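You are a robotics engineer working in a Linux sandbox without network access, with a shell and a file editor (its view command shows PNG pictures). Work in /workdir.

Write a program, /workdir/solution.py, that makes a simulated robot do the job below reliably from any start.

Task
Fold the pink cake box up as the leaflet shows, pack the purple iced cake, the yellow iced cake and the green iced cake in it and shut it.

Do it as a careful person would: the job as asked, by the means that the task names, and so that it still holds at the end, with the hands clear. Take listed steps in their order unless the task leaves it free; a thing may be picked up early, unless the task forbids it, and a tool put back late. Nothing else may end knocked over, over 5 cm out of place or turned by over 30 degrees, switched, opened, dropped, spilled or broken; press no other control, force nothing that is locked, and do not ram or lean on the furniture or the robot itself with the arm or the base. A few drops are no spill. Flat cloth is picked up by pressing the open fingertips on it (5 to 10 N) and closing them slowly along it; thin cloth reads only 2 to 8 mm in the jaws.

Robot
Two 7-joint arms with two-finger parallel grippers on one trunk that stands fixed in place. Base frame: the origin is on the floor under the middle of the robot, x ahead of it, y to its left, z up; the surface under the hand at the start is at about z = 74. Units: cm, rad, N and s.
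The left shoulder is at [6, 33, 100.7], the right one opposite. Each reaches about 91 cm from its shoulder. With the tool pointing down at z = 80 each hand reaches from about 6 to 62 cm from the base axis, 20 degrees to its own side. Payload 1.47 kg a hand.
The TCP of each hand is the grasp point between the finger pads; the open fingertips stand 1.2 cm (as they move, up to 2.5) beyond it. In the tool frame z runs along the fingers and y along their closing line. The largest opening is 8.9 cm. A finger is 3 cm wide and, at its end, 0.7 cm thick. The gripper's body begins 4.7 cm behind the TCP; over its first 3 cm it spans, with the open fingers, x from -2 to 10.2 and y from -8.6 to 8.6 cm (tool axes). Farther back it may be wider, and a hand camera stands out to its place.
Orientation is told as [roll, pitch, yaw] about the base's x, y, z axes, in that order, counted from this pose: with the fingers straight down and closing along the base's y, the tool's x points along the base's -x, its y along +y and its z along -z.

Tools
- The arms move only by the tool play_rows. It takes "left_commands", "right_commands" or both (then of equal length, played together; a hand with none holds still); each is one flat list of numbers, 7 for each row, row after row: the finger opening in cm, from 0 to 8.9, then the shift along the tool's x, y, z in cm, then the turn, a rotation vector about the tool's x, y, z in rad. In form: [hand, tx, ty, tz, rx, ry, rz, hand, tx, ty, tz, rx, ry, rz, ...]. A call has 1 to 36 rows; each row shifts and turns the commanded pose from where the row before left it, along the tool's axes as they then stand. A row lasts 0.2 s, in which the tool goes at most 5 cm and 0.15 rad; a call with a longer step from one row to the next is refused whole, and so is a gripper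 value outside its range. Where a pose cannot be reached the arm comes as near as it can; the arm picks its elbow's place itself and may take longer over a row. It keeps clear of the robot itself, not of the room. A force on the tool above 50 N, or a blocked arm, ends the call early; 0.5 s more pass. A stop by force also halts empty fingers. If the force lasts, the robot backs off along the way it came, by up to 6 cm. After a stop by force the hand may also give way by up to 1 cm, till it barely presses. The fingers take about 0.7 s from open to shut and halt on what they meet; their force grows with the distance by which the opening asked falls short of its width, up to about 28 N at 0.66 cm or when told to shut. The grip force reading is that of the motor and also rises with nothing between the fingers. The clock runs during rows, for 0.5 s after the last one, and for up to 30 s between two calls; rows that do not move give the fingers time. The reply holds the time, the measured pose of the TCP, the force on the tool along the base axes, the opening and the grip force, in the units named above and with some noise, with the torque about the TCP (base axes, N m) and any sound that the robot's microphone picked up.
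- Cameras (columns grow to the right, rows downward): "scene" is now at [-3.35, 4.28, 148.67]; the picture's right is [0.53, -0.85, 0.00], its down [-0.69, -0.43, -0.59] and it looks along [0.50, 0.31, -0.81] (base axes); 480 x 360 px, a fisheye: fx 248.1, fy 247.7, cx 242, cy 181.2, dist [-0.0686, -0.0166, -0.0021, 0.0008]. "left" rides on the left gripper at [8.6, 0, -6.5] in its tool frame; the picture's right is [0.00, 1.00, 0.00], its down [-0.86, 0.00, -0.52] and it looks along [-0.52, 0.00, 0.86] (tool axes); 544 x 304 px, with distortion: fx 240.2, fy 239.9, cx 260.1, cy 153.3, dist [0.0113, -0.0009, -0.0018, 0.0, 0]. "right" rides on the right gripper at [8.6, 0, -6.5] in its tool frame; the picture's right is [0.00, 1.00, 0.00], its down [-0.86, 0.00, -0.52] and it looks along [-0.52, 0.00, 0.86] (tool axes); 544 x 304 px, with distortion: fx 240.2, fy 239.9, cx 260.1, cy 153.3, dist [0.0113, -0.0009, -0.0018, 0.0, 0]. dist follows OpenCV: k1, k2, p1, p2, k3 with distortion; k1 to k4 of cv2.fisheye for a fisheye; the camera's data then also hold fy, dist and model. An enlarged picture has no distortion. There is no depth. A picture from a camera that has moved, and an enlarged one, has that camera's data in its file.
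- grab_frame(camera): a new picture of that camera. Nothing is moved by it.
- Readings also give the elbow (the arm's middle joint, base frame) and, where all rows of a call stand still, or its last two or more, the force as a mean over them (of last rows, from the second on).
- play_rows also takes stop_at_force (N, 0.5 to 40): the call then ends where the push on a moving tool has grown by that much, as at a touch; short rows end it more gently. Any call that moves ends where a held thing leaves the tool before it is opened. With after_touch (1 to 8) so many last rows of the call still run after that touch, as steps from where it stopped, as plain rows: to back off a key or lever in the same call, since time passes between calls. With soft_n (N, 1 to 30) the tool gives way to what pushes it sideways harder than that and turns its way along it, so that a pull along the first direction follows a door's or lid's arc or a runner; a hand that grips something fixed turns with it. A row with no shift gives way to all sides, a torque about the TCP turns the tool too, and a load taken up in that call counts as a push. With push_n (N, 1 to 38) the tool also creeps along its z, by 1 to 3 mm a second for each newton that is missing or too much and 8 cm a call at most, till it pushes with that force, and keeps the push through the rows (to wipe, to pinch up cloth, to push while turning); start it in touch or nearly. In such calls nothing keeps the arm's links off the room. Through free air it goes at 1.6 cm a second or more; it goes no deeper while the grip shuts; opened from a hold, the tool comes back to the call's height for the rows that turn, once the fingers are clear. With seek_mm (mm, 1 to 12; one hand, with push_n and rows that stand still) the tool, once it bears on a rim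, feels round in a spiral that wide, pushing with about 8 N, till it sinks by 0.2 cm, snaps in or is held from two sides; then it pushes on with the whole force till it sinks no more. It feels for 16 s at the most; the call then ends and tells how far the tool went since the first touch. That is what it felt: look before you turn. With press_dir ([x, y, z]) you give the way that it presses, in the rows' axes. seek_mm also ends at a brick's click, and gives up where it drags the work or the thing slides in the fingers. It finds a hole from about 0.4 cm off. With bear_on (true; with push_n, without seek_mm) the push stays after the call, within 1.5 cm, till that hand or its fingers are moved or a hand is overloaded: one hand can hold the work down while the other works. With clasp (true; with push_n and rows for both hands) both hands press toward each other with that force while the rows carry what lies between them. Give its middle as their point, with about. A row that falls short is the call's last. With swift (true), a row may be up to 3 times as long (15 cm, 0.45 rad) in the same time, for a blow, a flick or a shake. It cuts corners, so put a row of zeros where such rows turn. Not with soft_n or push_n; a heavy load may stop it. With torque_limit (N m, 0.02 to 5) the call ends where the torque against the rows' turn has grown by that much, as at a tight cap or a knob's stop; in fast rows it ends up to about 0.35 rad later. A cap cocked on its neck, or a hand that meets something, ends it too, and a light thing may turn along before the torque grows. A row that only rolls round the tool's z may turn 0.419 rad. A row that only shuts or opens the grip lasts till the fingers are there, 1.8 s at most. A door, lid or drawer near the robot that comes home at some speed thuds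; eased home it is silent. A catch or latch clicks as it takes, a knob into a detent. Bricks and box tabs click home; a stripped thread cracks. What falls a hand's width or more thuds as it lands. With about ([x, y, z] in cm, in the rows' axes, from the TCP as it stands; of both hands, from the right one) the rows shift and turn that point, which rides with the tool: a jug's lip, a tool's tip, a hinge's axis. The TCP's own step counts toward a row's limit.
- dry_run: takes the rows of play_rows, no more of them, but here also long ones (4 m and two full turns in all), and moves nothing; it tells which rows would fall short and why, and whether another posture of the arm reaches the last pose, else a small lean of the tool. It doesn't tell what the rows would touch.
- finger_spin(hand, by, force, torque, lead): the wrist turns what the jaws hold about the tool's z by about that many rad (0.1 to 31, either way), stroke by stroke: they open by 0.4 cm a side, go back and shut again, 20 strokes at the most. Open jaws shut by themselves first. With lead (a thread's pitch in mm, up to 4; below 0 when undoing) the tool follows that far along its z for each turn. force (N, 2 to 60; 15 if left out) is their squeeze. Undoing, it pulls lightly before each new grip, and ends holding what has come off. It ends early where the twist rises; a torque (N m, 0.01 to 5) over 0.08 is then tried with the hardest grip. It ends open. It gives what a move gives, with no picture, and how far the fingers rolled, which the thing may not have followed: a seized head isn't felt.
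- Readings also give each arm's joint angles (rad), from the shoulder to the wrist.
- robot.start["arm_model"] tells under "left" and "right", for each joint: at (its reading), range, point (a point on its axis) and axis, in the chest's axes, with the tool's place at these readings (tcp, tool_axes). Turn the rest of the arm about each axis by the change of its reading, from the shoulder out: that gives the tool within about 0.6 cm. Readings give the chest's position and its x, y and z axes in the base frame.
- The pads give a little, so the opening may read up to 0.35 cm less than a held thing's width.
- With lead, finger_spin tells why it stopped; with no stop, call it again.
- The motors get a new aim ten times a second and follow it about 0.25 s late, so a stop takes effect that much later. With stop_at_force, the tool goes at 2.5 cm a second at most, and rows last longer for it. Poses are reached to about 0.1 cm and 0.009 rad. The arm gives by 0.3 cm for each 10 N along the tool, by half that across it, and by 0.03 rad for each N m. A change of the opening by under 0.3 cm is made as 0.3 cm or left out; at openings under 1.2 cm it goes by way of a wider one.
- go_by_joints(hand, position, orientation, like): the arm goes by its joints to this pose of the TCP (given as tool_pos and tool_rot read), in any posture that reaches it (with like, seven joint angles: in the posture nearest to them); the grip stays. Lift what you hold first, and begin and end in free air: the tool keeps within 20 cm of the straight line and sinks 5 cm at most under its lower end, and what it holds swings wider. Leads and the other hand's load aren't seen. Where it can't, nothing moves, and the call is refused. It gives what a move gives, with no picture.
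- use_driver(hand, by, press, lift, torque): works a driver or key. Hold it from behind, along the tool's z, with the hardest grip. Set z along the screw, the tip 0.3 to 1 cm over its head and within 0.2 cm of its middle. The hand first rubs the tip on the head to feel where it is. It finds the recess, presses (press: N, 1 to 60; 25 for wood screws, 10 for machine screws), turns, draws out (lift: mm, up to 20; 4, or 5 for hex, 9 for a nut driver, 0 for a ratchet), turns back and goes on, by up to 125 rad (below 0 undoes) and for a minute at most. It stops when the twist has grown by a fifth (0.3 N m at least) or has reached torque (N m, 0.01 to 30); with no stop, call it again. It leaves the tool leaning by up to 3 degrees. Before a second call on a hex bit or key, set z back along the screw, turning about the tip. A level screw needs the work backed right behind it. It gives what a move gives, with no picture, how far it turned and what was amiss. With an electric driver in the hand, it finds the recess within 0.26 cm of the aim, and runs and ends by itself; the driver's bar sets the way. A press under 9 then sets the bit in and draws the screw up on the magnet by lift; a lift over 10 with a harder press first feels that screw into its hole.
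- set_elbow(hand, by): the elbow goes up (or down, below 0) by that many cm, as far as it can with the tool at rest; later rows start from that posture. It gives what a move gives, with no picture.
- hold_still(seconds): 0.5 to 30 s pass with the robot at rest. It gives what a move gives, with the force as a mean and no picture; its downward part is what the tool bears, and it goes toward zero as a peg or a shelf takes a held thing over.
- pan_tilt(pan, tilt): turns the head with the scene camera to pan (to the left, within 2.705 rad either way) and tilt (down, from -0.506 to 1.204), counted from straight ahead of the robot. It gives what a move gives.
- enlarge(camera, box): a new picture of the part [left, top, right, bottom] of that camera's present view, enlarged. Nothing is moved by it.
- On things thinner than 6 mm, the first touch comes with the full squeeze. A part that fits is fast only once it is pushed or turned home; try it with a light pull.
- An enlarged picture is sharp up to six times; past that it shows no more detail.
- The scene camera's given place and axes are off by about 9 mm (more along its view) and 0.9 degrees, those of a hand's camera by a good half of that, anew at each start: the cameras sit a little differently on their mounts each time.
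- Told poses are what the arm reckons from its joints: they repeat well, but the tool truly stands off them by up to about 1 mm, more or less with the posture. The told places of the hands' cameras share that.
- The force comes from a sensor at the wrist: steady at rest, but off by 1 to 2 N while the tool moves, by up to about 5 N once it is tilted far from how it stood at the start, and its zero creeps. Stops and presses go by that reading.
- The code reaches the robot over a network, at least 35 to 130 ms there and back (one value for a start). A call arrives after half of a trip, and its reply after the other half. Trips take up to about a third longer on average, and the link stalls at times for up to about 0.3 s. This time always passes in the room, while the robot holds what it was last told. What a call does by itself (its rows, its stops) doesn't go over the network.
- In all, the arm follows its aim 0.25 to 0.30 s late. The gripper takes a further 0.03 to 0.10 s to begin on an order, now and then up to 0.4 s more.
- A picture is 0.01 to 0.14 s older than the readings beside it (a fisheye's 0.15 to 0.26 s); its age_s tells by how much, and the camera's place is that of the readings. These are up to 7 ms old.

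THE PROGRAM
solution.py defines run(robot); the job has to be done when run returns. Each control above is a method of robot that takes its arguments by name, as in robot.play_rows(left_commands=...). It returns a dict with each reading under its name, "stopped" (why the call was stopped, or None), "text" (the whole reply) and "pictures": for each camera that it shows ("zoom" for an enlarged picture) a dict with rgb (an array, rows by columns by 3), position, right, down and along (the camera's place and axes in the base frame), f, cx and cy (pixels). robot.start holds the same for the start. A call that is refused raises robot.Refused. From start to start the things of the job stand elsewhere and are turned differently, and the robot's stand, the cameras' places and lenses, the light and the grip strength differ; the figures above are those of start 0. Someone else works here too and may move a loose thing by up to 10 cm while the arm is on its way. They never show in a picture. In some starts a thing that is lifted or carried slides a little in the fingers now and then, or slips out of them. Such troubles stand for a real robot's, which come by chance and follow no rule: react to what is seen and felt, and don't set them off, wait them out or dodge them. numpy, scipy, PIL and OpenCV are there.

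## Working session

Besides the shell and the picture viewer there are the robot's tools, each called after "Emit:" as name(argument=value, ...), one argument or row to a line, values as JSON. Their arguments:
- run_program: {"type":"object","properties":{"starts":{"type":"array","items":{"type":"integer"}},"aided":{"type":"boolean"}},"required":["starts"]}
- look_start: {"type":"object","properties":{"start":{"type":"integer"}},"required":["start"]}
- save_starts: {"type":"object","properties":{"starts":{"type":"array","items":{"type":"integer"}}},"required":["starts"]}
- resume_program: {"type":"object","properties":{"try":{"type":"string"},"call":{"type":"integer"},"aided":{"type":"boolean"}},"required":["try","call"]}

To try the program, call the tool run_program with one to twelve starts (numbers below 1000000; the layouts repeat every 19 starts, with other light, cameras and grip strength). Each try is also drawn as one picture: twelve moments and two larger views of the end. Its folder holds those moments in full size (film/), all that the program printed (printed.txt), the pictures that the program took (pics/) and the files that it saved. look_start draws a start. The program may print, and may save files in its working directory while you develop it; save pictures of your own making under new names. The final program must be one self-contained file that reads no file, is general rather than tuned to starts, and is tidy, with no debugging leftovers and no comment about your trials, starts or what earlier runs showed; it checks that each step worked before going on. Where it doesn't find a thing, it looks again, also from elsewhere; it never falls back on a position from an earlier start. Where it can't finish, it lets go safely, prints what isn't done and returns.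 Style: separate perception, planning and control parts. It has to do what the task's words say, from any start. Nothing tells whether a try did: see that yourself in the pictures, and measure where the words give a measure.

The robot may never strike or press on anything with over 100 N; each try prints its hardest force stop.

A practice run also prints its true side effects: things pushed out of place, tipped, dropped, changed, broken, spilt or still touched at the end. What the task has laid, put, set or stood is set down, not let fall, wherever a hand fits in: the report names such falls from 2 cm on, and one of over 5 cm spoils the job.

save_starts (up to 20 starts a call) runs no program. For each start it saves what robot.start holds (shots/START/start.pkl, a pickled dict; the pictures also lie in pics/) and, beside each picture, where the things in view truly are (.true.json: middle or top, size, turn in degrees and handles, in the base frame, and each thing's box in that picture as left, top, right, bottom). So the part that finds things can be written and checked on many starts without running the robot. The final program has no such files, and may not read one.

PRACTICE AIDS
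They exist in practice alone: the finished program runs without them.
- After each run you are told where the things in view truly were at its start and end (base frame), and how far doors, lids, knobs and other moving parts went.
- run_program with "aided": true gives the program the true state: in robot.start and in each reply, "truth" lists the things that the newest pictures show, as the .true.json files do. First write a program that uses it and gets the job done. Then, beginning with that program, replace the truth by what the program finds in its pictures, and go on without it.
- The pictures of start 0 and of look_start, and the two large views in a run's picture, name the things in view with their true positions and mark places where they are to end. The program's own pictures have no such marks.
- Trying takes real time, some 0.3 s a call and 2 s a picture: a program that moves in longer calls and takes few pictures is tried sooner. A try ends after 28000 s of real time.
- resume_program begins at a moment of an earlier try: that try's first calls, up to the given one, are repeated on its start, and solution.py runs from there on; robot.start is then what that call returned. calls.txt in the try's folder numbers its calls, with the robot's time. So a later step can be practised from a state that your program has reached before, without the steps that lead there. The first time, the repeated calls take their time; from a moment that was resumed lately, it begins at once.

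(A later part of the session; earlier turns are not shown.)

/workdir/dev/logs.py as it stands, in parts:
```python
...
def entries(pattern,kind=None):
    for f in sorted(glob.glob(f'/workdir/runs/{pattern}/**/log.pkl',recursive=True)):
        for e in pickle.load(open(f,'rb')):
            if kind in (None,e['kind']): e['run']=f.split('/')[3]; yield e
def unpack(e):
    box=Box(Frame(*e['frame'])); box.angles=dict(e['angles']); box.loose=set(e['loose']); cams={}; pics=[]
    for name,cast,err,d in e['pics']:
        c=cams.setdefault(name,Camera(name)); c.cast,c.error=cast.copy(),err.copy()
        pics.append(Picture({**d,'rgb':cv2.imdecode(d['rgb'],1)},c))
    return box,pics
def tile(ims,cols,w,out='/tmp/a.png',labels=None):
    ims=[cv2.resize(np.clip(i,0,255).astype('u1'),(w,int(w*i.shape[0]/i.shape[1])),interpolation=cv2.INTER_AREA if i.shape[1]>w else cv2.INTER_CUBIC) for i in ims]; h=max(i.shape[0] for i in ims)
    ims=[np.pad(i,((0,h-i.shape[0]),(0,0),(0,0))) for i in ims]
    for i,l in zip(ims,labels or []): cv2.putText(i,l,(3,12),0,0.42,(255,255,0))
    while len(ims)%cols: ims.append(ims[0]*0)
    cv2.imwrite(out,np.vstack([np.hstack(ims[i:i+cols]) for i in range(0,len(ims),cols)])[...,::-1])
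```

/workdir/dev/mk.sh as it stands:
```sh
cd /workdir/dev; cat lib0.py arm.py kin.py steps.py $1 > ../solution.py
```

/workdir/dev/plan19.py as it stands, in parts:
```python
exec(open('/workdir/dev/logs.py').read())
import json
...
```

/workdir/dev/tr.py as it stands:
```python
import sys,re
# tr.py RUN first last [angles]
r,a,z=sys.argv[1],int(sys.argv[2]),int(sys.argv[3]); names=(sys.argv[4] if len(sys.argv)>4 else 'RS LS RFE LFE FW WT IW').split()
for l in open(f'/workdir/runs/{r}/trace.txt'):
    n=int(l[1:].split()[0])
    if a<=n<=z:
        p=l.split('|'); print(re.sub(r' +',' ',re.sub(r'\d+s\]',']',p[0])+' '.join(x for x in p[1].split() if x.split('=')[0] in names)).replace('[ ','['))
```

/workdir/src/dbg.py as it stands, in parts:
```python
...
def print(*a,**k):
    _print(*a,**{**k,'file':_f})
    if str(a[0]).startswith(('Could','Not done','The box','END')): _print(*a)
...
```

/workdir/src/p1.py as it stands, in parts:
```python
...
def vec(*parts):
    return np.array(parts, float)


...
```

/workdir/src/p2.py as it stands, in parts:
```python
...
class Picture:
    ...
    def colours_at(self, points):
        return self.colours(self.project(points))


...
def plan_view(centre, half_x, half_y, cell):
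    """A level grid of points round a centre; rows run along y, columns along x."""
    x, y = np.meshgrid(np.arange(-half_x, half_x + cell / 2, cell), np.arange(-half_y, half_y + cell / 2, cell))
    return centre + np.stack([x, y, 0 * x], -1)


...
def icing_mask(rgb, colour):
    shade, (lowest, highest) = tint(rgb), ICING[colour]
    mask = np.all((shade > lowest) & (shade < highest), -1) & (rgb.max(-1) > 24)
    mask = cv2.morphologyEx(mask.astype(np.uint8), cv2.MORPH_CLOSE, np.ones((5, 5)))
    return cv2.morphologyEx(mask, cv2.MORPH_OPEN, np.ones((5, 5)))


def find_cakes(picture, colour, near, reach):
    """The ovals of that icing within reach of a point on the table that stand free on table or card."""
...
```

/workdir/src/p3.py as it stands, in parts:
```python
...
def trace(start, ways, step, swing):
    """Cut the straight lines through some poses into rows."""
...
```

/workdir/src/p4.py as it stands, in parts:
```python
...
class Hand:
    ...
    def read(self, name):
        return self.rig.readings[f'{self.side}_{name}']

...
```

```bash
cd /workdir && echo S17; python3 dev/tr.py 058_start17 348 395 | grep -v " l "; echo S10; python3 dev/tr.py 058_start10 346 362| grep -v " l "; echo S0;  python3 dev/tr.py 057_start0 333 349| grep -v " l "; echo OK18; python3 dev/tr.py 058_start18 368 383| grep -v " l "
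```

```text
S17
[350 ] r 2 [0.05 -18.8 3.26] d [0.05 0.02 -0.08] g 4.4 0.1 F [0.56 -2.57 0.9 ] RS=86 LS=75 RFE=85 LFE=88 FW=41 WT=5 IW=1
[351 ] r 21 [-0.03 -7.54 6.03] d [-0.03 -0.03 -0.09] g 4.4 0.1 F [1.16 -4.14 0.4 ] RS=86 LS=75 RFE=90 LFE=90 FW=90 WT=8 IW=3
[352 ] r 5 [-0.01 -5.96 5.69] d [-0.01 -0.13 0.13] g 4.44 0.8 F [-0.72 -6.16 2.8 ] RS=85 LS=75 RFE=108 LFE=95 FW=92 WT=20 IW=12
[353 ] r 4 [0. -5.22 4.81] d [0. -0.25 0.16] g 4.48 2.1 F [-1.16 -7.09 5.1 ] RS=85 LS=78 RFE=124 LFE=100 FW=92 WT=40 IW=13
[354 ] r 4 [0.04 -4.92 4. ] d [0.04 -0.15 0.41] g 4.51 1.9 F [-2.15 -7.25 7.7 ] RS=85 LS=82 RFE=121 LFE=105 FW=92 WT=59 IW=17
[355 ] r 5 [0.1 -4.87 3.56] d [0.1 0.36 0.9 ] g 4.59 4.6 F [-3.29 -1.81 13.5 ] RS=85 LS=83 RFE=111 LFE=103 FW=92 WT=51 IW=47
[356 ] r 7 [0.12 -5.17 2.9 ] d [0.12 0.11 0.19] g 3.18 1.8 F [1.84 -0.59 1.5 ] RS=87 LS=86 RFE=94 LFE=94 FW=91 WT=58 IW=70
[357 ] r 1 [0.11 -5.19 2.91] d [0.11 0.1 0.2 ] g 3.18 2.6 F [2.51 -0.14 2.8 ] RS=87 LS=86 RFE=91 LFE=94 FW=90 WT=58 IW=70
[358 ] r 3 [0.1 -5.63 2.7 ] d [0.1 -0.05 0.26] g 2.66 3.5 F [0.97 -1.14 4.7 ] RS=87 LS=86 RFE=92 LFE=93 FW=91 WT=59 IW=85
[359 ] r 11 [-0.05 -6.01 1.62] d [-0.05 -0.03 -0.08] g 1.63 2.9 F [-0.82 -1.35 -0.1 ] RS=88 LS=88 RFE=90 LFE=90 FW=89 WT=56 IW=112
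[360 ] r 7 [-0.08 -6.32 1.72] d [-0.08 0.02 -0.38] g 0.96 27.2 F [-1.02 0.24 -9.9 ] RS=88 LS=88 RFE=90 LFE=90 FW=91 WT=58 IW=121
[361 ] r 8 [0. -6.29 1.55] d [0. 0.05 -0.55] g 0.96 27.1 F [-16.07 -12.23 27.9 ] RS=88 LS=88 RFE=90 LFE=90 FW=91 WT=60 IW=119
[362 ] r 3 [0.02 -6.29 1.55] d [0.01 -0. -1.06] g 0.93 26.5 F [-7.59 -5.18 8.5 ] RS=88 LS=88 RFE=90 LFE=90 FW=91 WT=60 IW=119
[363 ] r 12 [-0.04 -5.35 9.47] d [-0.04 -0.07 -1.53] g 3.0 0.1 F [0.49 0.23 -0.5 ] RS=88 LS=88 RFE=86 LFE=88 FW=52 WT=33 IW=69
[364 ] r 7 [-0.04 -5.37 13.5 ] d [0. -0.02 0.03] g 3.0 0.1 F [0.37 0.42 -0.5 ] RS=88 LS=88 RFE=86 LFE=88 FW=52 WT=33 IW=69
[365 ] r 3 [-0.12 -5.39 23.44] d [-0.07 -0.03 -0.06] g 3.0 0.0 F [0.37 0.52 -0.6 ] RS=88 LS=88 RFE=86 LFE=88 FW=52 WT=33 IW=69
[381 ] r 2 [-0.83 -27.72 17.97] d [0.01 -0.01 -0.03] g 0.0 22.9 F [0.57 0.54 -0.1 ] RS=88 LS=88 RFE=86 LFE=88 FW=52 WT=33 IW=69
[383 ] r 2 [10.86 -3.04 3.63] d [-0.04 -0.04 -0.07] g 0.0 22.8 F [0.37 0.53 0.1 ] RS=88 LS=88 RFE=86 LFE=88 FW=52 WT=33 IW=69
[384 ] r 13 [10.93 -3.01 3.64] d [0.03 -0.01 -0.06] g 0.0 22.9 F [0.37 0.43 -0.1 ] RS=75 LS=88 RFE=85 LFE=88 FW=52 WT=33 IW=69
[385 ] r 2 [10.87 -3.03 10.96] d [-0.03 -0.03 -0.04] g 0.0 22.6 F [0.49 0.23 -0.1 ] RS=75 LS=88 RFE=85 LFE=88 FW=52 WT=33 IW=69
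[387 ] r 2 [-10.93 -3.03 3.64] d [-0.03 -0.03 -0.06] g 0.0 22.9 F [0.56 0.64 -0.1 ] RS=75 LS=88 RFE=85 LFE=88 FW=52 WT=33 IW=69
[388 ] r 13 [-10.93 -3.04 3.63] d [-0.03 -0.04 -0.07] g 0.0 23.3 F [0.49 0.13 -0.3 ] RS=75 LS=88 RFE=85 LFE=88 FW=52 WT=33 IW=69
[389 ] r 2 [-10.9 -2.95 10.93] d [0. 0.05 -0.07] g 0.0 23.2 F [0.45 0.73 -0.3 ] RS=75 LS=88 RFE=85 LFE=88 FW=52 WT=33 IW=69
[390 ] r 3 [-10.89 -3.01 10.97] d [0.01 -0.01 -0.03] g 7.22 0.1 F [0.58 0.34 -0.2 ] RS=75 LS=88 RFE=85 LFE=88 FW=52 WT=33 IW=69
[395 ] r 3 [0.05 -7.82 2.52] d [0.05 0.07 -0. ] g 7.22 0.1 F [0.76 -0.74 0.1 ] RS=75 LS=88 RFE=85 LFE=88 FW=51 WT=33 IW=69
S10
[348 ] r 2 [0.03 -18.75 3.36] d [0.03 0.06 0.02] g 4.39 0.0 F [0.21 0.5 0. ] RS=76 LS=90 RFE=88 LFE=88 FW=36 WT=14 IW=1
[349 ] r 21 [0.05 -7.57 6.17] d [0.05 -0.06 0.04] g 4.39 0.1 F [0.17 -1.7 -0.4 ] RS=76 LS=90 RFE=88 LFE=89 FW=84 WT=20 IW=4
[350 ] r 5 [0.04 -5.97 5.58] d [0.04 -0.14 0.02] g 4.39 0.6 F [0.75 -2.91 1.2 ] RS=76 LS=90 RFE=95 LFE=90 FW=91 WT=27 IW=7
[351 ] r 4 [0.08 -5.31 4.8 ] d [0.08 -0.34 0.15] g 4.36 1.5 F [-2.53 -7.26 5.2 ] RS=78 LS=89 RFE=99 LFE=112 FW=92 WT=42 IW=13
[352 ] r 4 [0.13 -5.03 3.95] d [0.13 -0.26 0.36] g 4.43 2.6 F [-1.51 -6.17 7.9 ] RS=83 LS=89 RFE=100 LFE=111 FW=92 WT=60 IW=18
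[353 ] r 5 [0.15 -5.09 3.22] d [0.15 0.13 0.56] g 4.39 2.4 F [-0.53 -1.59 8.3 ] RS=84 LS=89 RFE=98 LFE=102 FW=91 WT=55 IW=50
[354 ] r 7 [0.11 -5.3 2.74] d [0.11 -0.01 0.03] g 3.17 3.3 F [2.09 -0.84 0.4 ] RS=88 LS=89 RFE=94 LFE=90 FW=90 WT=80 IW=49
[355 ] r 3 [0.09 -5.71 2.61] d [0.09 -0.13 0.17] g 2.66 5.9 F [0.94 -3.62 3.6 ] RS=90 LS=90 RFE=90 LFE=90 FW=91 WT=92 IW=50
[356 ] r 11 [0.16 -5.89 1.61] d [0.16 0.09 -0.09] g 2.09 15.4 F [4.72 1.02 -2.8 ] RS=90 LS=90 RFE=90 LFE=90 FW=88 WT=96 IW=62
[357 ] r 7 [0.12 -6. 1.86] d [0.12 0.34 -0.24] g 1.8 21.0 F [4.17 3.93 -5.9 ] RS=90 LS=90 RFE=90 LFE=90 FW=88 WT=86 IW=77
[358 ] r 6 [0.06 -6.06 2. ] d [0.06 0.27 -0.3 ] g 1.73 18.2 F [4.46 3.12 -6.5 ] RS=90 LS=90 RFE=90 LFE=90 FW=88 WT=83 IW=82
[359 ] r 6 [0.03 -6.44 1.99] d [0.03 -0.11 -0.51] g 0.94 27.6 F [3.39 -0.86 -7.5 ] RS=90 LS=90 RFE=90 LFE=90 FW=90 WT=70 IW=110
[360 ] r 8 [0.03 -6.43 1.8 ] d [0.03 -0.1 -0.7 ] g 0.94 27.6 F [-12.2 -10.99 28.1 ] RS=90 LS=90 RFE=90 LFE=90 FW=90 WT=73 IW=107
[361 ] r 3 [0.04 -6.44 1.8 ] d [0.01 -0.01 -1.06] g 0.97 27.9 F [-3.7 -5.54 6.8 ] RS=90 LS=90 RFE=90 LFE=90 FW=90 WT=74 IW=106
[362 ] r 12 [0.01 -5.25 9.69] d [0.01 0.04 -1.31] g 3.02 0.0 F [-0.1 0.1 0.2] RS=90 LS=90 RFE=90 LFE=90 FW=90 WT=76 IW=103
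S0
[335 ] r 2 [-0.04 -18.77 3.32] d [-0.04 0.04 -0.01] g 4.41 0.0 F [0.1 0. -0.3] RS=91 LS=87 RFE=88 LFE=87 FW=42 WT=1 IW=1
[336 ] r 21 [-0.04 -7.54 6.15] d [-0.04 -0.03 0.03] g 4.38 0.1 F [0.03 -1.5 -0.7 ] RS=91 LS=86 RFE=90 LFE=90 FW=91 WT=6 IW=4
[337 ] r 5 [0.01 -6.04 5.64] d [0.01 -0.21 0.08] g 4.41 0.4 F [-1.21 -4.03 1.7 ] RS=91 LS=86 RFE=90 LFE=90 FW=91 WT=21 IW=13
[338 ] r 4 [0.07 -5.32 4.96] d [0.07 -0.36 0.31] g 4.48 3.0 F [-2.82 -8.06 6. ] RS=91 LS=86 RFE=94 LFE=94 FW=91 WT=40 IW=12
[339 ] r 4 [0.14 -5.15 4.1 ] d [0.14 -0.38 0.51] g 4.58 5.9 F [-3.62 -8.48 9.5 ] RS=91 LS=86 RFE=96 LFE=96 FW=91 WT=62 IW=12
[340 ] r 5 [0.19 -4.98 3.52] d [0.19 0.24 0.85] g 4.3 0.6 F [-0.15 -2.5 1.8 ] RS=91 LS=88 RFE=96 LFE=96 FW=91 WT=81 IW=9
[341 ] r 1 [0.12 -5.15 2.83] d [0.12 0.07 0.17] g 4.38 1.3 F [0.6 -0.19 3. ] RS=91 LS=90 RFE=94 LFE=95 FW=91 WT=93 IW=10
[342 ] r 7 [0.1 -5.25 2.73] d [0.1 0.03 0.01] g 3.08 3.6 F [1.9 -0.16 2.3 ] RS=91 LS=91 RFE=91 LFE=93 FW=91 WT=98 IW=27
[343 ] r 3 [0.09 -5.65 2.53] d [0.09 -0.08 0.09] g 2.69 5.3 F [1.32 -1.07 3.9 ] RS=91 LS=91 RFE=90 LFE=92 FW=91 WT=98 IW=42
[344 ] r 11 [0.04 -5.83 1.37] d [0.04 0.16 -0.33] g 2.13 16.3 F [4.22 3.69 -3.3 ] RS=91 LS=91 RFE=90 LFE=90 FW=88 WT=96 IW=62
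[345 ] r 7 [-0.06 -6.05 1.56] d [-0.06 0.28 -0.54] g 1.78 17.4 F [4.67 6.2 -6.5 ] RS=91 LS=90 RFE=90 LFE=90 FW=88 WT=83 IW=82
[346 ] r 6 [-0.06 -6.46 1.6 ] d [-0.06 -0.13 -0.7 ] g 0.94 26.2 F [4.24 2.59 -8.2 ] RS=91 LS=90 RFE=90 LFE=90 FW=90 WT=71 IW=109
[347 ] r 8 [-0.03 -6.42 1.55] d [-0.03 -0.08 -0.75] g 0.94 27.1 F [-12.86 -11.28 29.4 ] RS=91 LS=90 RFE=90 LFE=90 FW=90 WT=73 IW=108
[348 ] r 3 [-0.03 -6.41 1.51] d [-0. 0.01 -1.1 ] g 0.94 26.2 F [-3.23 -3.17 9.2 ] RS=91 LS=90 RFE=90 LFE=90 FW=90 WT=74 IW=107
[349 ] r 12 [-0.02 -5.27 9.48] d [-0.02 0.01 -1.52] g 3.04 0.0 F [0.2 0.1 -0.3] RS=91 LS=90 RFE=90 LFE=90 FW=90 WT=77 IW=102
OK18
[370 ] r 2 [0. -18.79 3.35] d [0. 0.02 0.02] g 4.41 0.1 F [0.19 -1.49 -0.9 ] RS=91 LS=88 RFE=87 LFE=87 FW=41 WT=2 IW=1
[371 ] r 21 [-0.01 -7.48 6.11] d [-0.01 0.03 -0.02] g 4.35 0.1 F [0.59 -2.97 -1.6 ] RS=90 LS=88 RFE=90 LFE=90 FW=90 WT=6 IW=3
[372 ] r 5 [0.02 -5.97 5.64] d [0.02 -0.14 0.08] g 4.44 0.6 F [-1.07 -5.28 1.4 ] RS=90 LS=88 RFE=90 LFE=90 FW=91 WT=20 IW=12
[373 ] r 4 [0.04 -5.17 4.84] d [0.04 -0.21 0.19] g 4.44 1.1 F [-1.51 -6.31 3.8 ] RS=90 LS=88 RFE=90 LFE=90 FW=91 WT=42 IW=12
[374 ] r 4 [0.06 -4.91 3.77] d [0.06 -0.14 0.18] g 4.44 1.0 F [-0.68 -5.15 2.7 ] RS=90 LS=88 RFE=90 LFE=90 FW=91 WT=68 IW=12
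[375 ] r 5 [0.07 -5.1 2.93] d [0.07 0.12 0.27] g 4.35 1.4 F [0.33 -0.48 2.8 ] RS=90 LS=89 RFE=90 LFE=90 FW=91 WT=91 IW=11
[376 ] r 7 [0.08 -5.07 3. ] d [0.08 0.21 0.28] g 3.25 3.1 F [0.74 1.05 3.4 ] RS=90 LS=90 RFE=90 LFE=90 FW=90 WT=98 IW=21
[377 ] r 3 [0.07 -5.49 2.8 ] d [0.07 0.09 0.36] g 2.67 4.8 F [-0.64 -0.94 6.1 ] RS=90 LS=90 RFE=90 LFE=90 FW=91 WT=98 IW=38
[378 ] r 11 [0.03 -5.72 1.58] d [0.03 0.27 -0.12] g 2.09 15.2 F [2.88 3.69 -3.8 ] RS=90 LS=90 RFE=90 LFE=90 FW=88 WT=96 IW=62
[379 ] r 7 [-0.06 -5.99 1.78] d [-0.06 0.35 -0.32] g 1.68 16.7 F [2.14 5.84 -7.3 ] RS=90 LS=90 RFE=90 LFE=90 FW=88 WT=82 IW=84
[380 ] r 6 [-0.1 -6.35 1.84] d [-0.1 -0.02 -0.46] g 0.93 22.0 F [2.86 2.28 -7.9 ] RS=90 LS=90 RFE=90 LFE=90 FW=90 WT=70 IW=110
[381 ] r 8 [0.04 -6.3 1.48] d [0.04 0.03 -0.82] g 0.96 22.6 F [-9.53 -7.91 26.2 ] RS=90 LS=90 RFE=90 LFE=90 FW=90 WT=81 IW=100
[382 ] r 3 [0.04 -6.33 1.47] d [-0. -0.02 -1.07] g 0.96 23.1 F [-1.78 -2.01 7. ] RS=90 LS=90 RFE=90 LFE=90 FW=90 WT=81 IW=100
[383 ] r 12 [-0.04 -5.31 9.74] d [-0.04 -0.03 -1.26] g 2.96 0.1 F [-0.13 0.49 -0.3 ] RS=90 LS=90 RFE=90 LFE=90 FW=89 WT=81 IW=98
```

```bash
cd /workdir && grep -h "^    fit" runs/058_start10/dbg.txt | sed -n 20p
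cat > solution.py <<'E'
import numpy as np
def run(robot):
    def show(r):
        T={t['name'].replace('pink cake box ',''):t.get('now') for t in r.get('truth') or []}
        print(r['right_tool_pos'],r['right_contact_force'],r['right_grip_width'],r['right_gripper_force'],[T.get(k) for k in('front wall','wall top','inner wall')],[l for l in r['text'].split('\n') if 'heard' in l],r['stopped'])
    for n in (32,36,36):
        show(robot.play_rows(right_commands=[0,0,0,0,0,0,0]*8,push_n=n))
    show(robot.play_rows(right_commands=[0,0,0,-.5,0,0,0]*2))
    show(robot.play_rows(right_commands=[3,0,0,0,0,0,0]*4))
E
```

```text
    fit [179 256s] llrrs 0.97/1027 at [47.82  2.57 73.88] 1.4 err [0.02 0.07] -0.6
```

Emit:
resume_program(
  try="058_start17",
  call=360,
  aided=true,
)

```text
start 17: the program ran to its end; ended at 614 s after 5 calls; force stops 0; side effects: cake box is still touched; picture: runs/059_start17/film.png
truly, at the start (base frame, cm): pink cake box middle [44.8, 14.5, 74.1], turned -73.0 degrees; purple iced cake middle [43.5, 38.5, 75.2], turned -122.0 degrees; pink cake box inside top [45.0, 14.5, 74.3], turned -73.0 degrees; yellow iced cake middle [35.3, 37.5, 75.2], turned -172.0 degrees; green iced cake middle [54.4, -7.2, 75.2], turned -18.0 degrees; pink cake box right front ear middle [39.4, 1.5, 74.1], turned to -0.0 degrees (shut 90.0, open 0.0); pink cake box front wall middle [36.4, 11.9, 74.1], turned to -0.0 degrees (shut 90.0, open 0.0); pink cake box right side middle [48.0, 4.1, 74.1], turned to 0.0 degrees (shut 90.0, open 0.0); pink cake box wall top middle [34.0, 11.2, 74.1], turned to -0.0 degrees (shut 90.0, open 0.0); pink cake box inner wall middle [31.7, 10.4, 74.1], turned to 0.0 degrees (shut 90.0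, open 0.0); pink cake box right back ear middle [56.4, 6.8, 74.1], turned to 0.0 degrees (shut 90.0, open 0.0); pink cake box left side middle [41.7, 24.8, 74.1], turned to 0.0 degrees (shut 90.0, open 0.0); pink cake box left front ear middle [33.0, 22.1, 74.1], turned to -0.0 degrees (shut 90.0, open 0.0); pink cake box back wall middle [53.3, 17.1, 74.1], turned to -0.0 degrees (shut 90.0, open 0.0); pink cake box left back ear middle [50.0, 27.4, 74.1], turned to 0.0 degrees (shut 90.0, open 0.0); pink cake box right lid wing middle [64.3, 10.2, 74.1], turned to 0.0 degrees (shut 90.0, open 0.0)
truly, at the end (base frame, cm): pink cake box middle [46.3, 2.5, 74.1], turned -3.0 degrees; purple iced cake middle [43.5, 38.5, 75.2], turned -122.0 degrees; pink cake box inside top [46.3, 2.7, 74.3], turned -3.0 degrees; yellow iced cake middle [35.3, 37.5, 75.2], turned -172.0 degrees; green iced cake middle [55.2, -19.6, 75.2], turned -18.0 degrees; pink cake box inner wall middle [46.0, -3.5, 76.4], turned to 97.7 degrees (shut 90.0, open 0.0); pink cake box front wall middle [46.0, -4.2, 76.3], turned to 89.4 degrees (shut 90.0, open 0.0); pink cake box wall top middle [46.0, -3.8, 78.5], turned to 81.3 degrees (shut 90.0, open 0.0); pink cake box back wall middle [46.8, 11.3, 74.2], turned to 0.5 degrees (shut 90.0, open 0.0); pink cake box right front ear middle [51.9, -4.1, 76.3], turned to 89.6 degrees (shut 90.0, open 0.0); pink cake box left front ear middle [40.0, -3.5, 76.3], turned to 89.5 degrees (shut 90.0, open 0.0); pink cake box left back ear middle [40.4, 9.4, 76.3], turned to 84.7 degrees (shut 90.0, open 0.0); pink cake box right back ear middle [52.8, 8.7, 76.3], turned to 86.1 degrees (shut 90.0, open 0.0); pink cake box left side middle [37.7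, 3.0, 76.3], turned to 89.8 degrees (shut 90.0, open 0.0); pink cake box right side middle [54.9, 2.0, 76.3], turned to 90.3 degrees (shut 90.0, open 0.0); pink cake box lid middle [47.2, 19.6, 74.2], turned to -0.2 degrees (shut 90.0, open 0.0)
truly, parts that move: pink cake box right front ear turns from 90 (shut) to 0 (open) degrees: -0 at the start, -49.6 to 142.1 on the way, 89.6 at the end; pink cake box front wall turns from 90 (shut) to 0 (open) degrees: -0 at the start, -0 to 91.5 on the way, 89.4 at the end; pink cake box right side turns from 90 (shut) to 0 (open) degrees: 0 at the start, -0.1 to 152.1 on the way, 90.3 at the end; pink cake box wall top turns from 90 (shut) to 0 (open) degrees: -0 at the start, -0.1 to 97 on the way, 81.3 at the end; pink cake box inner wall turns from 90 (shut) to 0 (open) degrees: 0 at the start, 0 to 108.9 on the way, 97.7 at the end; pink cake box right back ear turns from 90 (shut) to 0 (open) degrees: 0 at the start, -49.6 to 146 on the way, 86.1 at the end; pink cake box left side turns from 90 (shut) to 0 (open) degrees: 0 at the start, 0 to 148.4 on the way, 89.8 at the end; pink cake box left front ear turns from 90 (shut) to 0 (open) degrees: -0 at the start, -35.8 to 149.8 on the way, 89.5 at the end
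[46.02, -3.91, 77.49] [-10.4, -8.7, 27.4] 0.96 24.2 [90.3, 80.6, 100.0] ['heard: click, click'] None
[46.26, -3.88, 76.76] [-11.4, -11.7, 37.7] 0.96 23.9 [90.0, 81.4, 99.2] [] None
[46.28, -3.87, 76.76] [-8.5, -10.4, 34.5] 0.96 24.4 [89.8, 81.4, 99.2] [] None
[46.28, -3.88, 76.76] [-1.2, -4.8, 15.8] 0.96 24.0 [89.6, 81.4, 99.2] [] None
[46.33, -3.89, 76.79] [0.3, 0.4, -0.3] 3.03 0.0 [89.4, 81.3, 97.7] [] None
```

```bash
cd /workdir && cat > /tmp/s3.py <<'E'
exec(open('/workdir/dev/logs.py').read())
ims=[];lab=[]
for e in entries('058_start10','cake'):
    if e['n'] in (571,572,575,600,668) or 570<e['n']<574:
        box,ps=unpack(e)
        for p in ps:
            print(e['n'],p.camera.name,p.eye,find_cakes(p,'purple',e['near'],e['reach']))
            g=plan_view(vec(60.9,4,73.9+1.7),9,9,.1); rgb=p.colours_at(g)
            ims+= [p.rgb,np.hstack([rgb*1.5,np.repeat(icing_mask(rgb,'purple')[...,None],3,2)*255])]; lab+=[str(e['n']),'']
tile(ims,4,350,labels=lab)
E
python3 /tmp/s3.py; python3 dev/tr.py 058_start10 556 566 X; python3 dev/tr.py 058_start15 150 175 X | head -0; grep -n "STOP" runs/058_start15/dbg.txt | head -3
```

```text
571 scene [ -3.13   2.42 149.07] [Cake(centre=array([61.12,  4.12, 73.88]), yaw=np.float64(-85.35867225630116), misfit=np.float64(0.2374533408011166))]
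575 right [70.09  4.44 90.94] []
600 right [70.12  4.12 90.91] [Cake(centre=array([59.92,  3.61, 73.88]), yaw=np.float64(33.12636121589176), misfit=np.float64(0.8288180911346448))]
668 right [69.89  3.95 90.98] [Cake(centre=array([60.19,  3.63, 73.88]), yaw=np.float64(50.75711847879003), misfit=np.float64(0.6438044937388463))]
[556 ] l 3 [-2.68 34.54 3.61] d [0. -0.03 0.01] g 5.44 1.4 F [-0.3 0.2 -0.2] 
[559 ] l 9 [15.38 34.63 3.57] d [-0.12 0.05 -0.03] g 5.44 1.0 F [-0.2 0. -0.2] 
[561 ] l 22 [12.78 1. 5.57] d [17.58 0.4 -0.23] g 5.44 0.8 F [-0.1 0.3 -0.1] 
[562 ] l 17 [12.79 0.99 0.7 ] d [0.01 -0.01 0.1 ] g 5.44 1.2 F [-0.39 0.41 1.2 ] 
[563 ] l 3 [12.81 0.99 0.6 ] d [0.03 -0.01 0. ] g 7.42 0.0 F [-0.2 0.3 0.1] 
[564 ] l 7 [12.74 0.99 4.62] d [-0.04 -0.01 0.02] g 7.42 0.0 F [-0.09 0.4 -0.1 ] 
[565 ] l 3 [12.83 0.97 14.46] d [0.09 -0.03 -0.17] g 7.42 0.1 F [0.1 0.1 0.3] 
21:    STOP [89 133s] stopped in row 11 (right hand): the force on the tool passed its limit at 50 N (the readings are from after the stop); the commanded pose is now the measured one
95:    STOP [380 668s] stopped in row 1 (right hand): the held thing left the tool; the commanded pose is now the measured one
161:    STOP [630 1090s] stopped in row 5 (right hand): the held thing left the tool; the commanded pose is now the measured oneException ignored on flushing sys.stdout:
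BrokenPipeError: [Errno 32] Broken pipe
```

View /tmp/a.png

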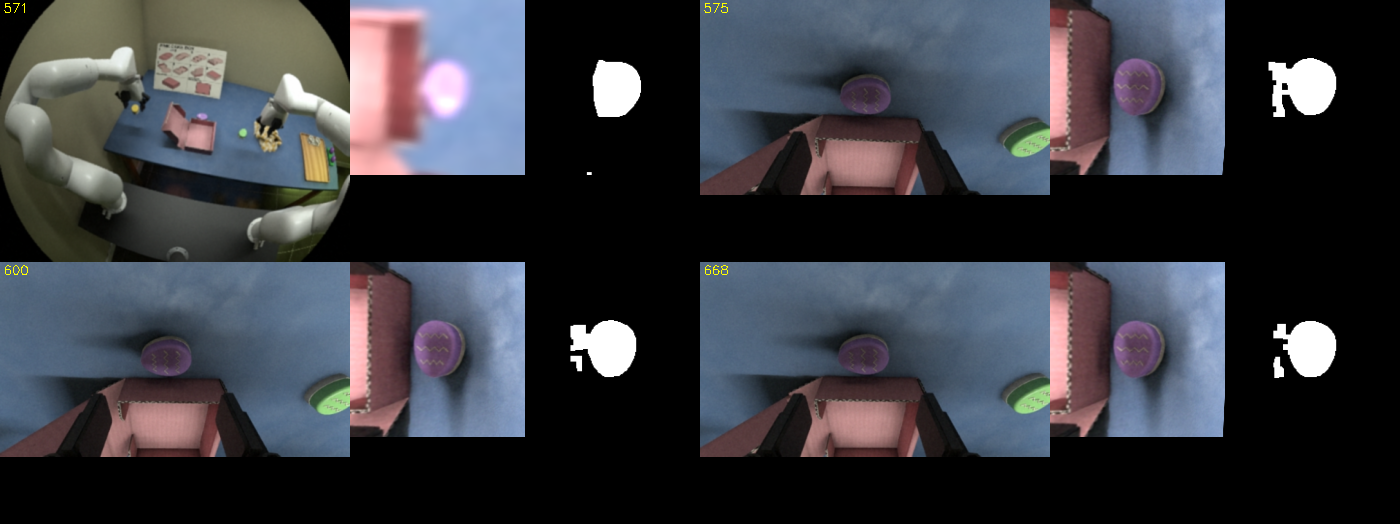

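```bash
cd /workdir && cat src/mk.sh && wc -l src/*.py && cat src/p1.py
```

```text
#!/bin/bash
# mk.sh            -> final ; mk.sh dbg 'PYCODE' ; mk.sh resume 'RUN RUN..' STEP 'PYCODE'
cd /workdir/src; cat p1.py p2.py p3.py p4.py p5.py > ../solution.py
if [ "$1" = dbg ]; then cat dbg.py >> ../solution.py; echo "$2" >> ../solution.py; fi
if [ "$1" = resume ]; then cat dbg.py >> ../solution.py
 for r in $2; do echo "STATES.append('$(cat ../runs/$r/state$3.txt)'); FIRST=$3" >> ../solution.py; echo $r $(grep "^STEP $3 " ../runs/$r/dbg.txt); done; echo "$4" >> ../solution.py; fi
python3 -m pyflakes ../solution.py 2>/dev/null | head; python3 -c "exec(open('/workdir/solution.py').read())"; wc -l ../solution.py
  110 src/dbg.py
  163 src/p1.py
  339 src/p2.py
  391 src/p3.py
  204 src/p4.py
  549 src/p5.py
 1756 total
"""Fold the pink cake box, pack the three iced cakes in it and shut it.

The flat blank is slid round until its front points to the robot's right. One hand then holds it down while
the other raises each panel and bends it past upright, so that it springs back to where it belongs.

Parts: geometry, perception, planning, control, the job. Lengths are in cm, angles in degrees.
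Box frame: origin on the table under the middle of the floor, y toward the lid, z up.
"""
import re
from collections import namedtuple
from contextlib import suppress

import cv2
import numpy as np
from scipy.spatial.transform import Rotation

# ======================================================================================================
# Geometry
# ======================================================================================================

LEFT, RIGHT, SCENE = 'left', 'right', 'scene'
CAKES = ('purple', 'yellow', 'green')
NOMINAL_TABLE = 74.0
HALF = 0.135            # half the card's thickness
WALL = 4.3              # height of the walls
HALF_WIDTH, HALF_DEPTH = 8.65, 6.65
LID = 12.3              # from the lid's hinge to its flap


class Trouble(Exception):
    """A step could not be done."""


def vec(*parts):
    return np.array(parts, float)


UP = vec(0, 0, 1)


def cos(angle):
    return np.cos(np.radians(angle))


def sin(angle):
    return np.sin(np.radians(angle))


def ray(angle):
    return vec(cos(angle), sin(angle))


def level(angle):
    return vec(cos(angle), sin(angle), 0)


def heading(x, y):
    return np.degrees(np.arctan2(y, x))


def wrap(angle, lowest=-180, period=360):
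    return (angle - lowest) % period + lowest


def norm(v):
    return np.linalg.norm(v, axis=-1)


def turn(axis, angle):
    return Rotation.from_rotvec(np.radians(angle) * np.asarray(axis, float)).as_matrix()


class Frame:
    """A place and heading on the table."""

    def __init__(self, x, y, z, yaw=0.0):
        self.origin, self.yaw, self.rot = vec(x, y, z), yaw, turn(UP, yaw)

    def to_world(self, points):
        return self.origin + np.asarray(points, float) @ self.rot.T

    def to_local(self, points):
        return (np.asarray(points, float) - self.origin) @ self.rot

    def distance(self, other):
        """How far a corner of the blank goes from one frame to the other, at the most."""
        return norm(self.to_world(BLANK) - other.to_world(BLANK)).max()


Panel = namedtuple('Panel', 'parent hinge outward outline')


def lay_out_blank():
    """The panels of the flat blank, parents first. 'near' is the -x half, 'far' the +x half."""
    def strip(name, parent, start, end, width, end_width=None):
        end_width = end_width or width
        panels[name] = Panel(parent, vec(0, start, 0), vec(0, np.sign(end - start), 0),
                             vec((-width, start, 0), (width, start, 0), (end_width, end, 0), (-end_width, end, 0)))

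    def pair(name, parent, hinge, outward, outline):
        for half, sign in (('near ', -1), ('far ', 1)):
            mirror = vec(sign, 1, 1)
            panels[half + name] = Panel(parent if parent in panels else half + parent, vec(*hinge, 0) * mirror,
                                        vec(*outward, 0) * mirror, vec(*[(*p, 0) for p in outline]) * mirror)

    panels = {}
    strip('floor', None, -HALF_DEPTH, HALF_DEPTH, HALF_WIDTH)
    strip('front wall', 'floor', -HALF_DEPTH, -10.95, 8.8)
    strip('wall top', 'front wall', -10.95, -11.6, 8.5)
    strip('inner wall', 'wall top', -11.6, -15.8, 8.3, 8.15)
    strip('back wall', 'floor', HALF_DEPTH, 10.95, 8.7)
    strip('lid', 'back wall', 10.95, 23.25, 8.25)
    strip('flap', 'lid', 23.25, 26.8, 7.7, 6.6)
    pair('side', 'floor', (HALF_WIDTH, 0), (1, 0), [(8.65, -6.4), (12.95, -6.4), (12.95, 6.4), (8.65, 6.4)])
    pair('front ear', 'side', (10.9, -6.4), (0, -1),
         [(9.0, -6.4), (12.8, -6.4), (12.8, -10.3), (12.1, -11.95), (9.0, -11.95)])
    pair('back ear', 'side', (10.9, 6.4), (0, 1), [(9.0, 6.4), (12.8, 6.4), (12.8, 9.9), (12.1, 11.3), (9.0, 11.3)])
    pair('wing', 'lid', (8.25, 19), (1, 0),
         [(8.25, 11.6), (9.6, 12.0), (10.9, 13.3), (11.75, 15.5), (11.75, 21.3), (8.25, 22.6)])
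    return panels


PANELS = lay_out_blank()
BLANK = np.vstack([panel.outline for panel in PANELS.values()])
MIDDLE = (BLANK.min(0) + BLANK.max(0)) / 2
TRAY = {'near side': 90, 'far side': 90, 'near front ear': 90, 'far front ear': 90,
        'front wall': 89, 'wall top': 81, 'inner wall': 98}
SHUT = {'back wall': 88, 'lid': 92, 'flap': 87}


def fold_up(angles):
    """For each panel the (rotation, shift) that takes its place on the blank to its place on the folded box."""
    placed = {'floor': (np.eye(3), HALF * UP)}
    for name, panel in PANELS.items():
        if panel.parent:
            rot, shift = placed[panel.parent]
            own = turn(np.cross(panel.outward, UP), angles[name])
            placed[name] = (rot @ own, shift + rot @ (panel.hinge - own @ panel.hinge))
    return placed


class Box:
    """What is known of the box: its frame, its crease angles, and which of those are only roughly known."""

    def __init__(self, frame):
        self.frame = frame
        self.angles = dict.fromkeys(PANELS, 0.0)
        self.loose = set()

    def set_angle(self, name, angle, loose=True):
        self.angles[name] = angle
        (self.loose.add if loose else self.loose.discard)(name)

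    def is_firm(self, name):
        return name is None or (name not in self.loose and self.is_firm(PANELS[name].parent))

    def slabs(self, angles=None):
        """For each panel its two faces in the world: an array of (face, corner, xyz)."""
        faces = vec(HALF, -HALF)[:, None, None] * UP
        return {name: self.frame.to_world((PANELS[name].outline + faces) @ rot.T + shift)
                for name, (rot, shift) in fold_up(angles or self.angles).items()}
```

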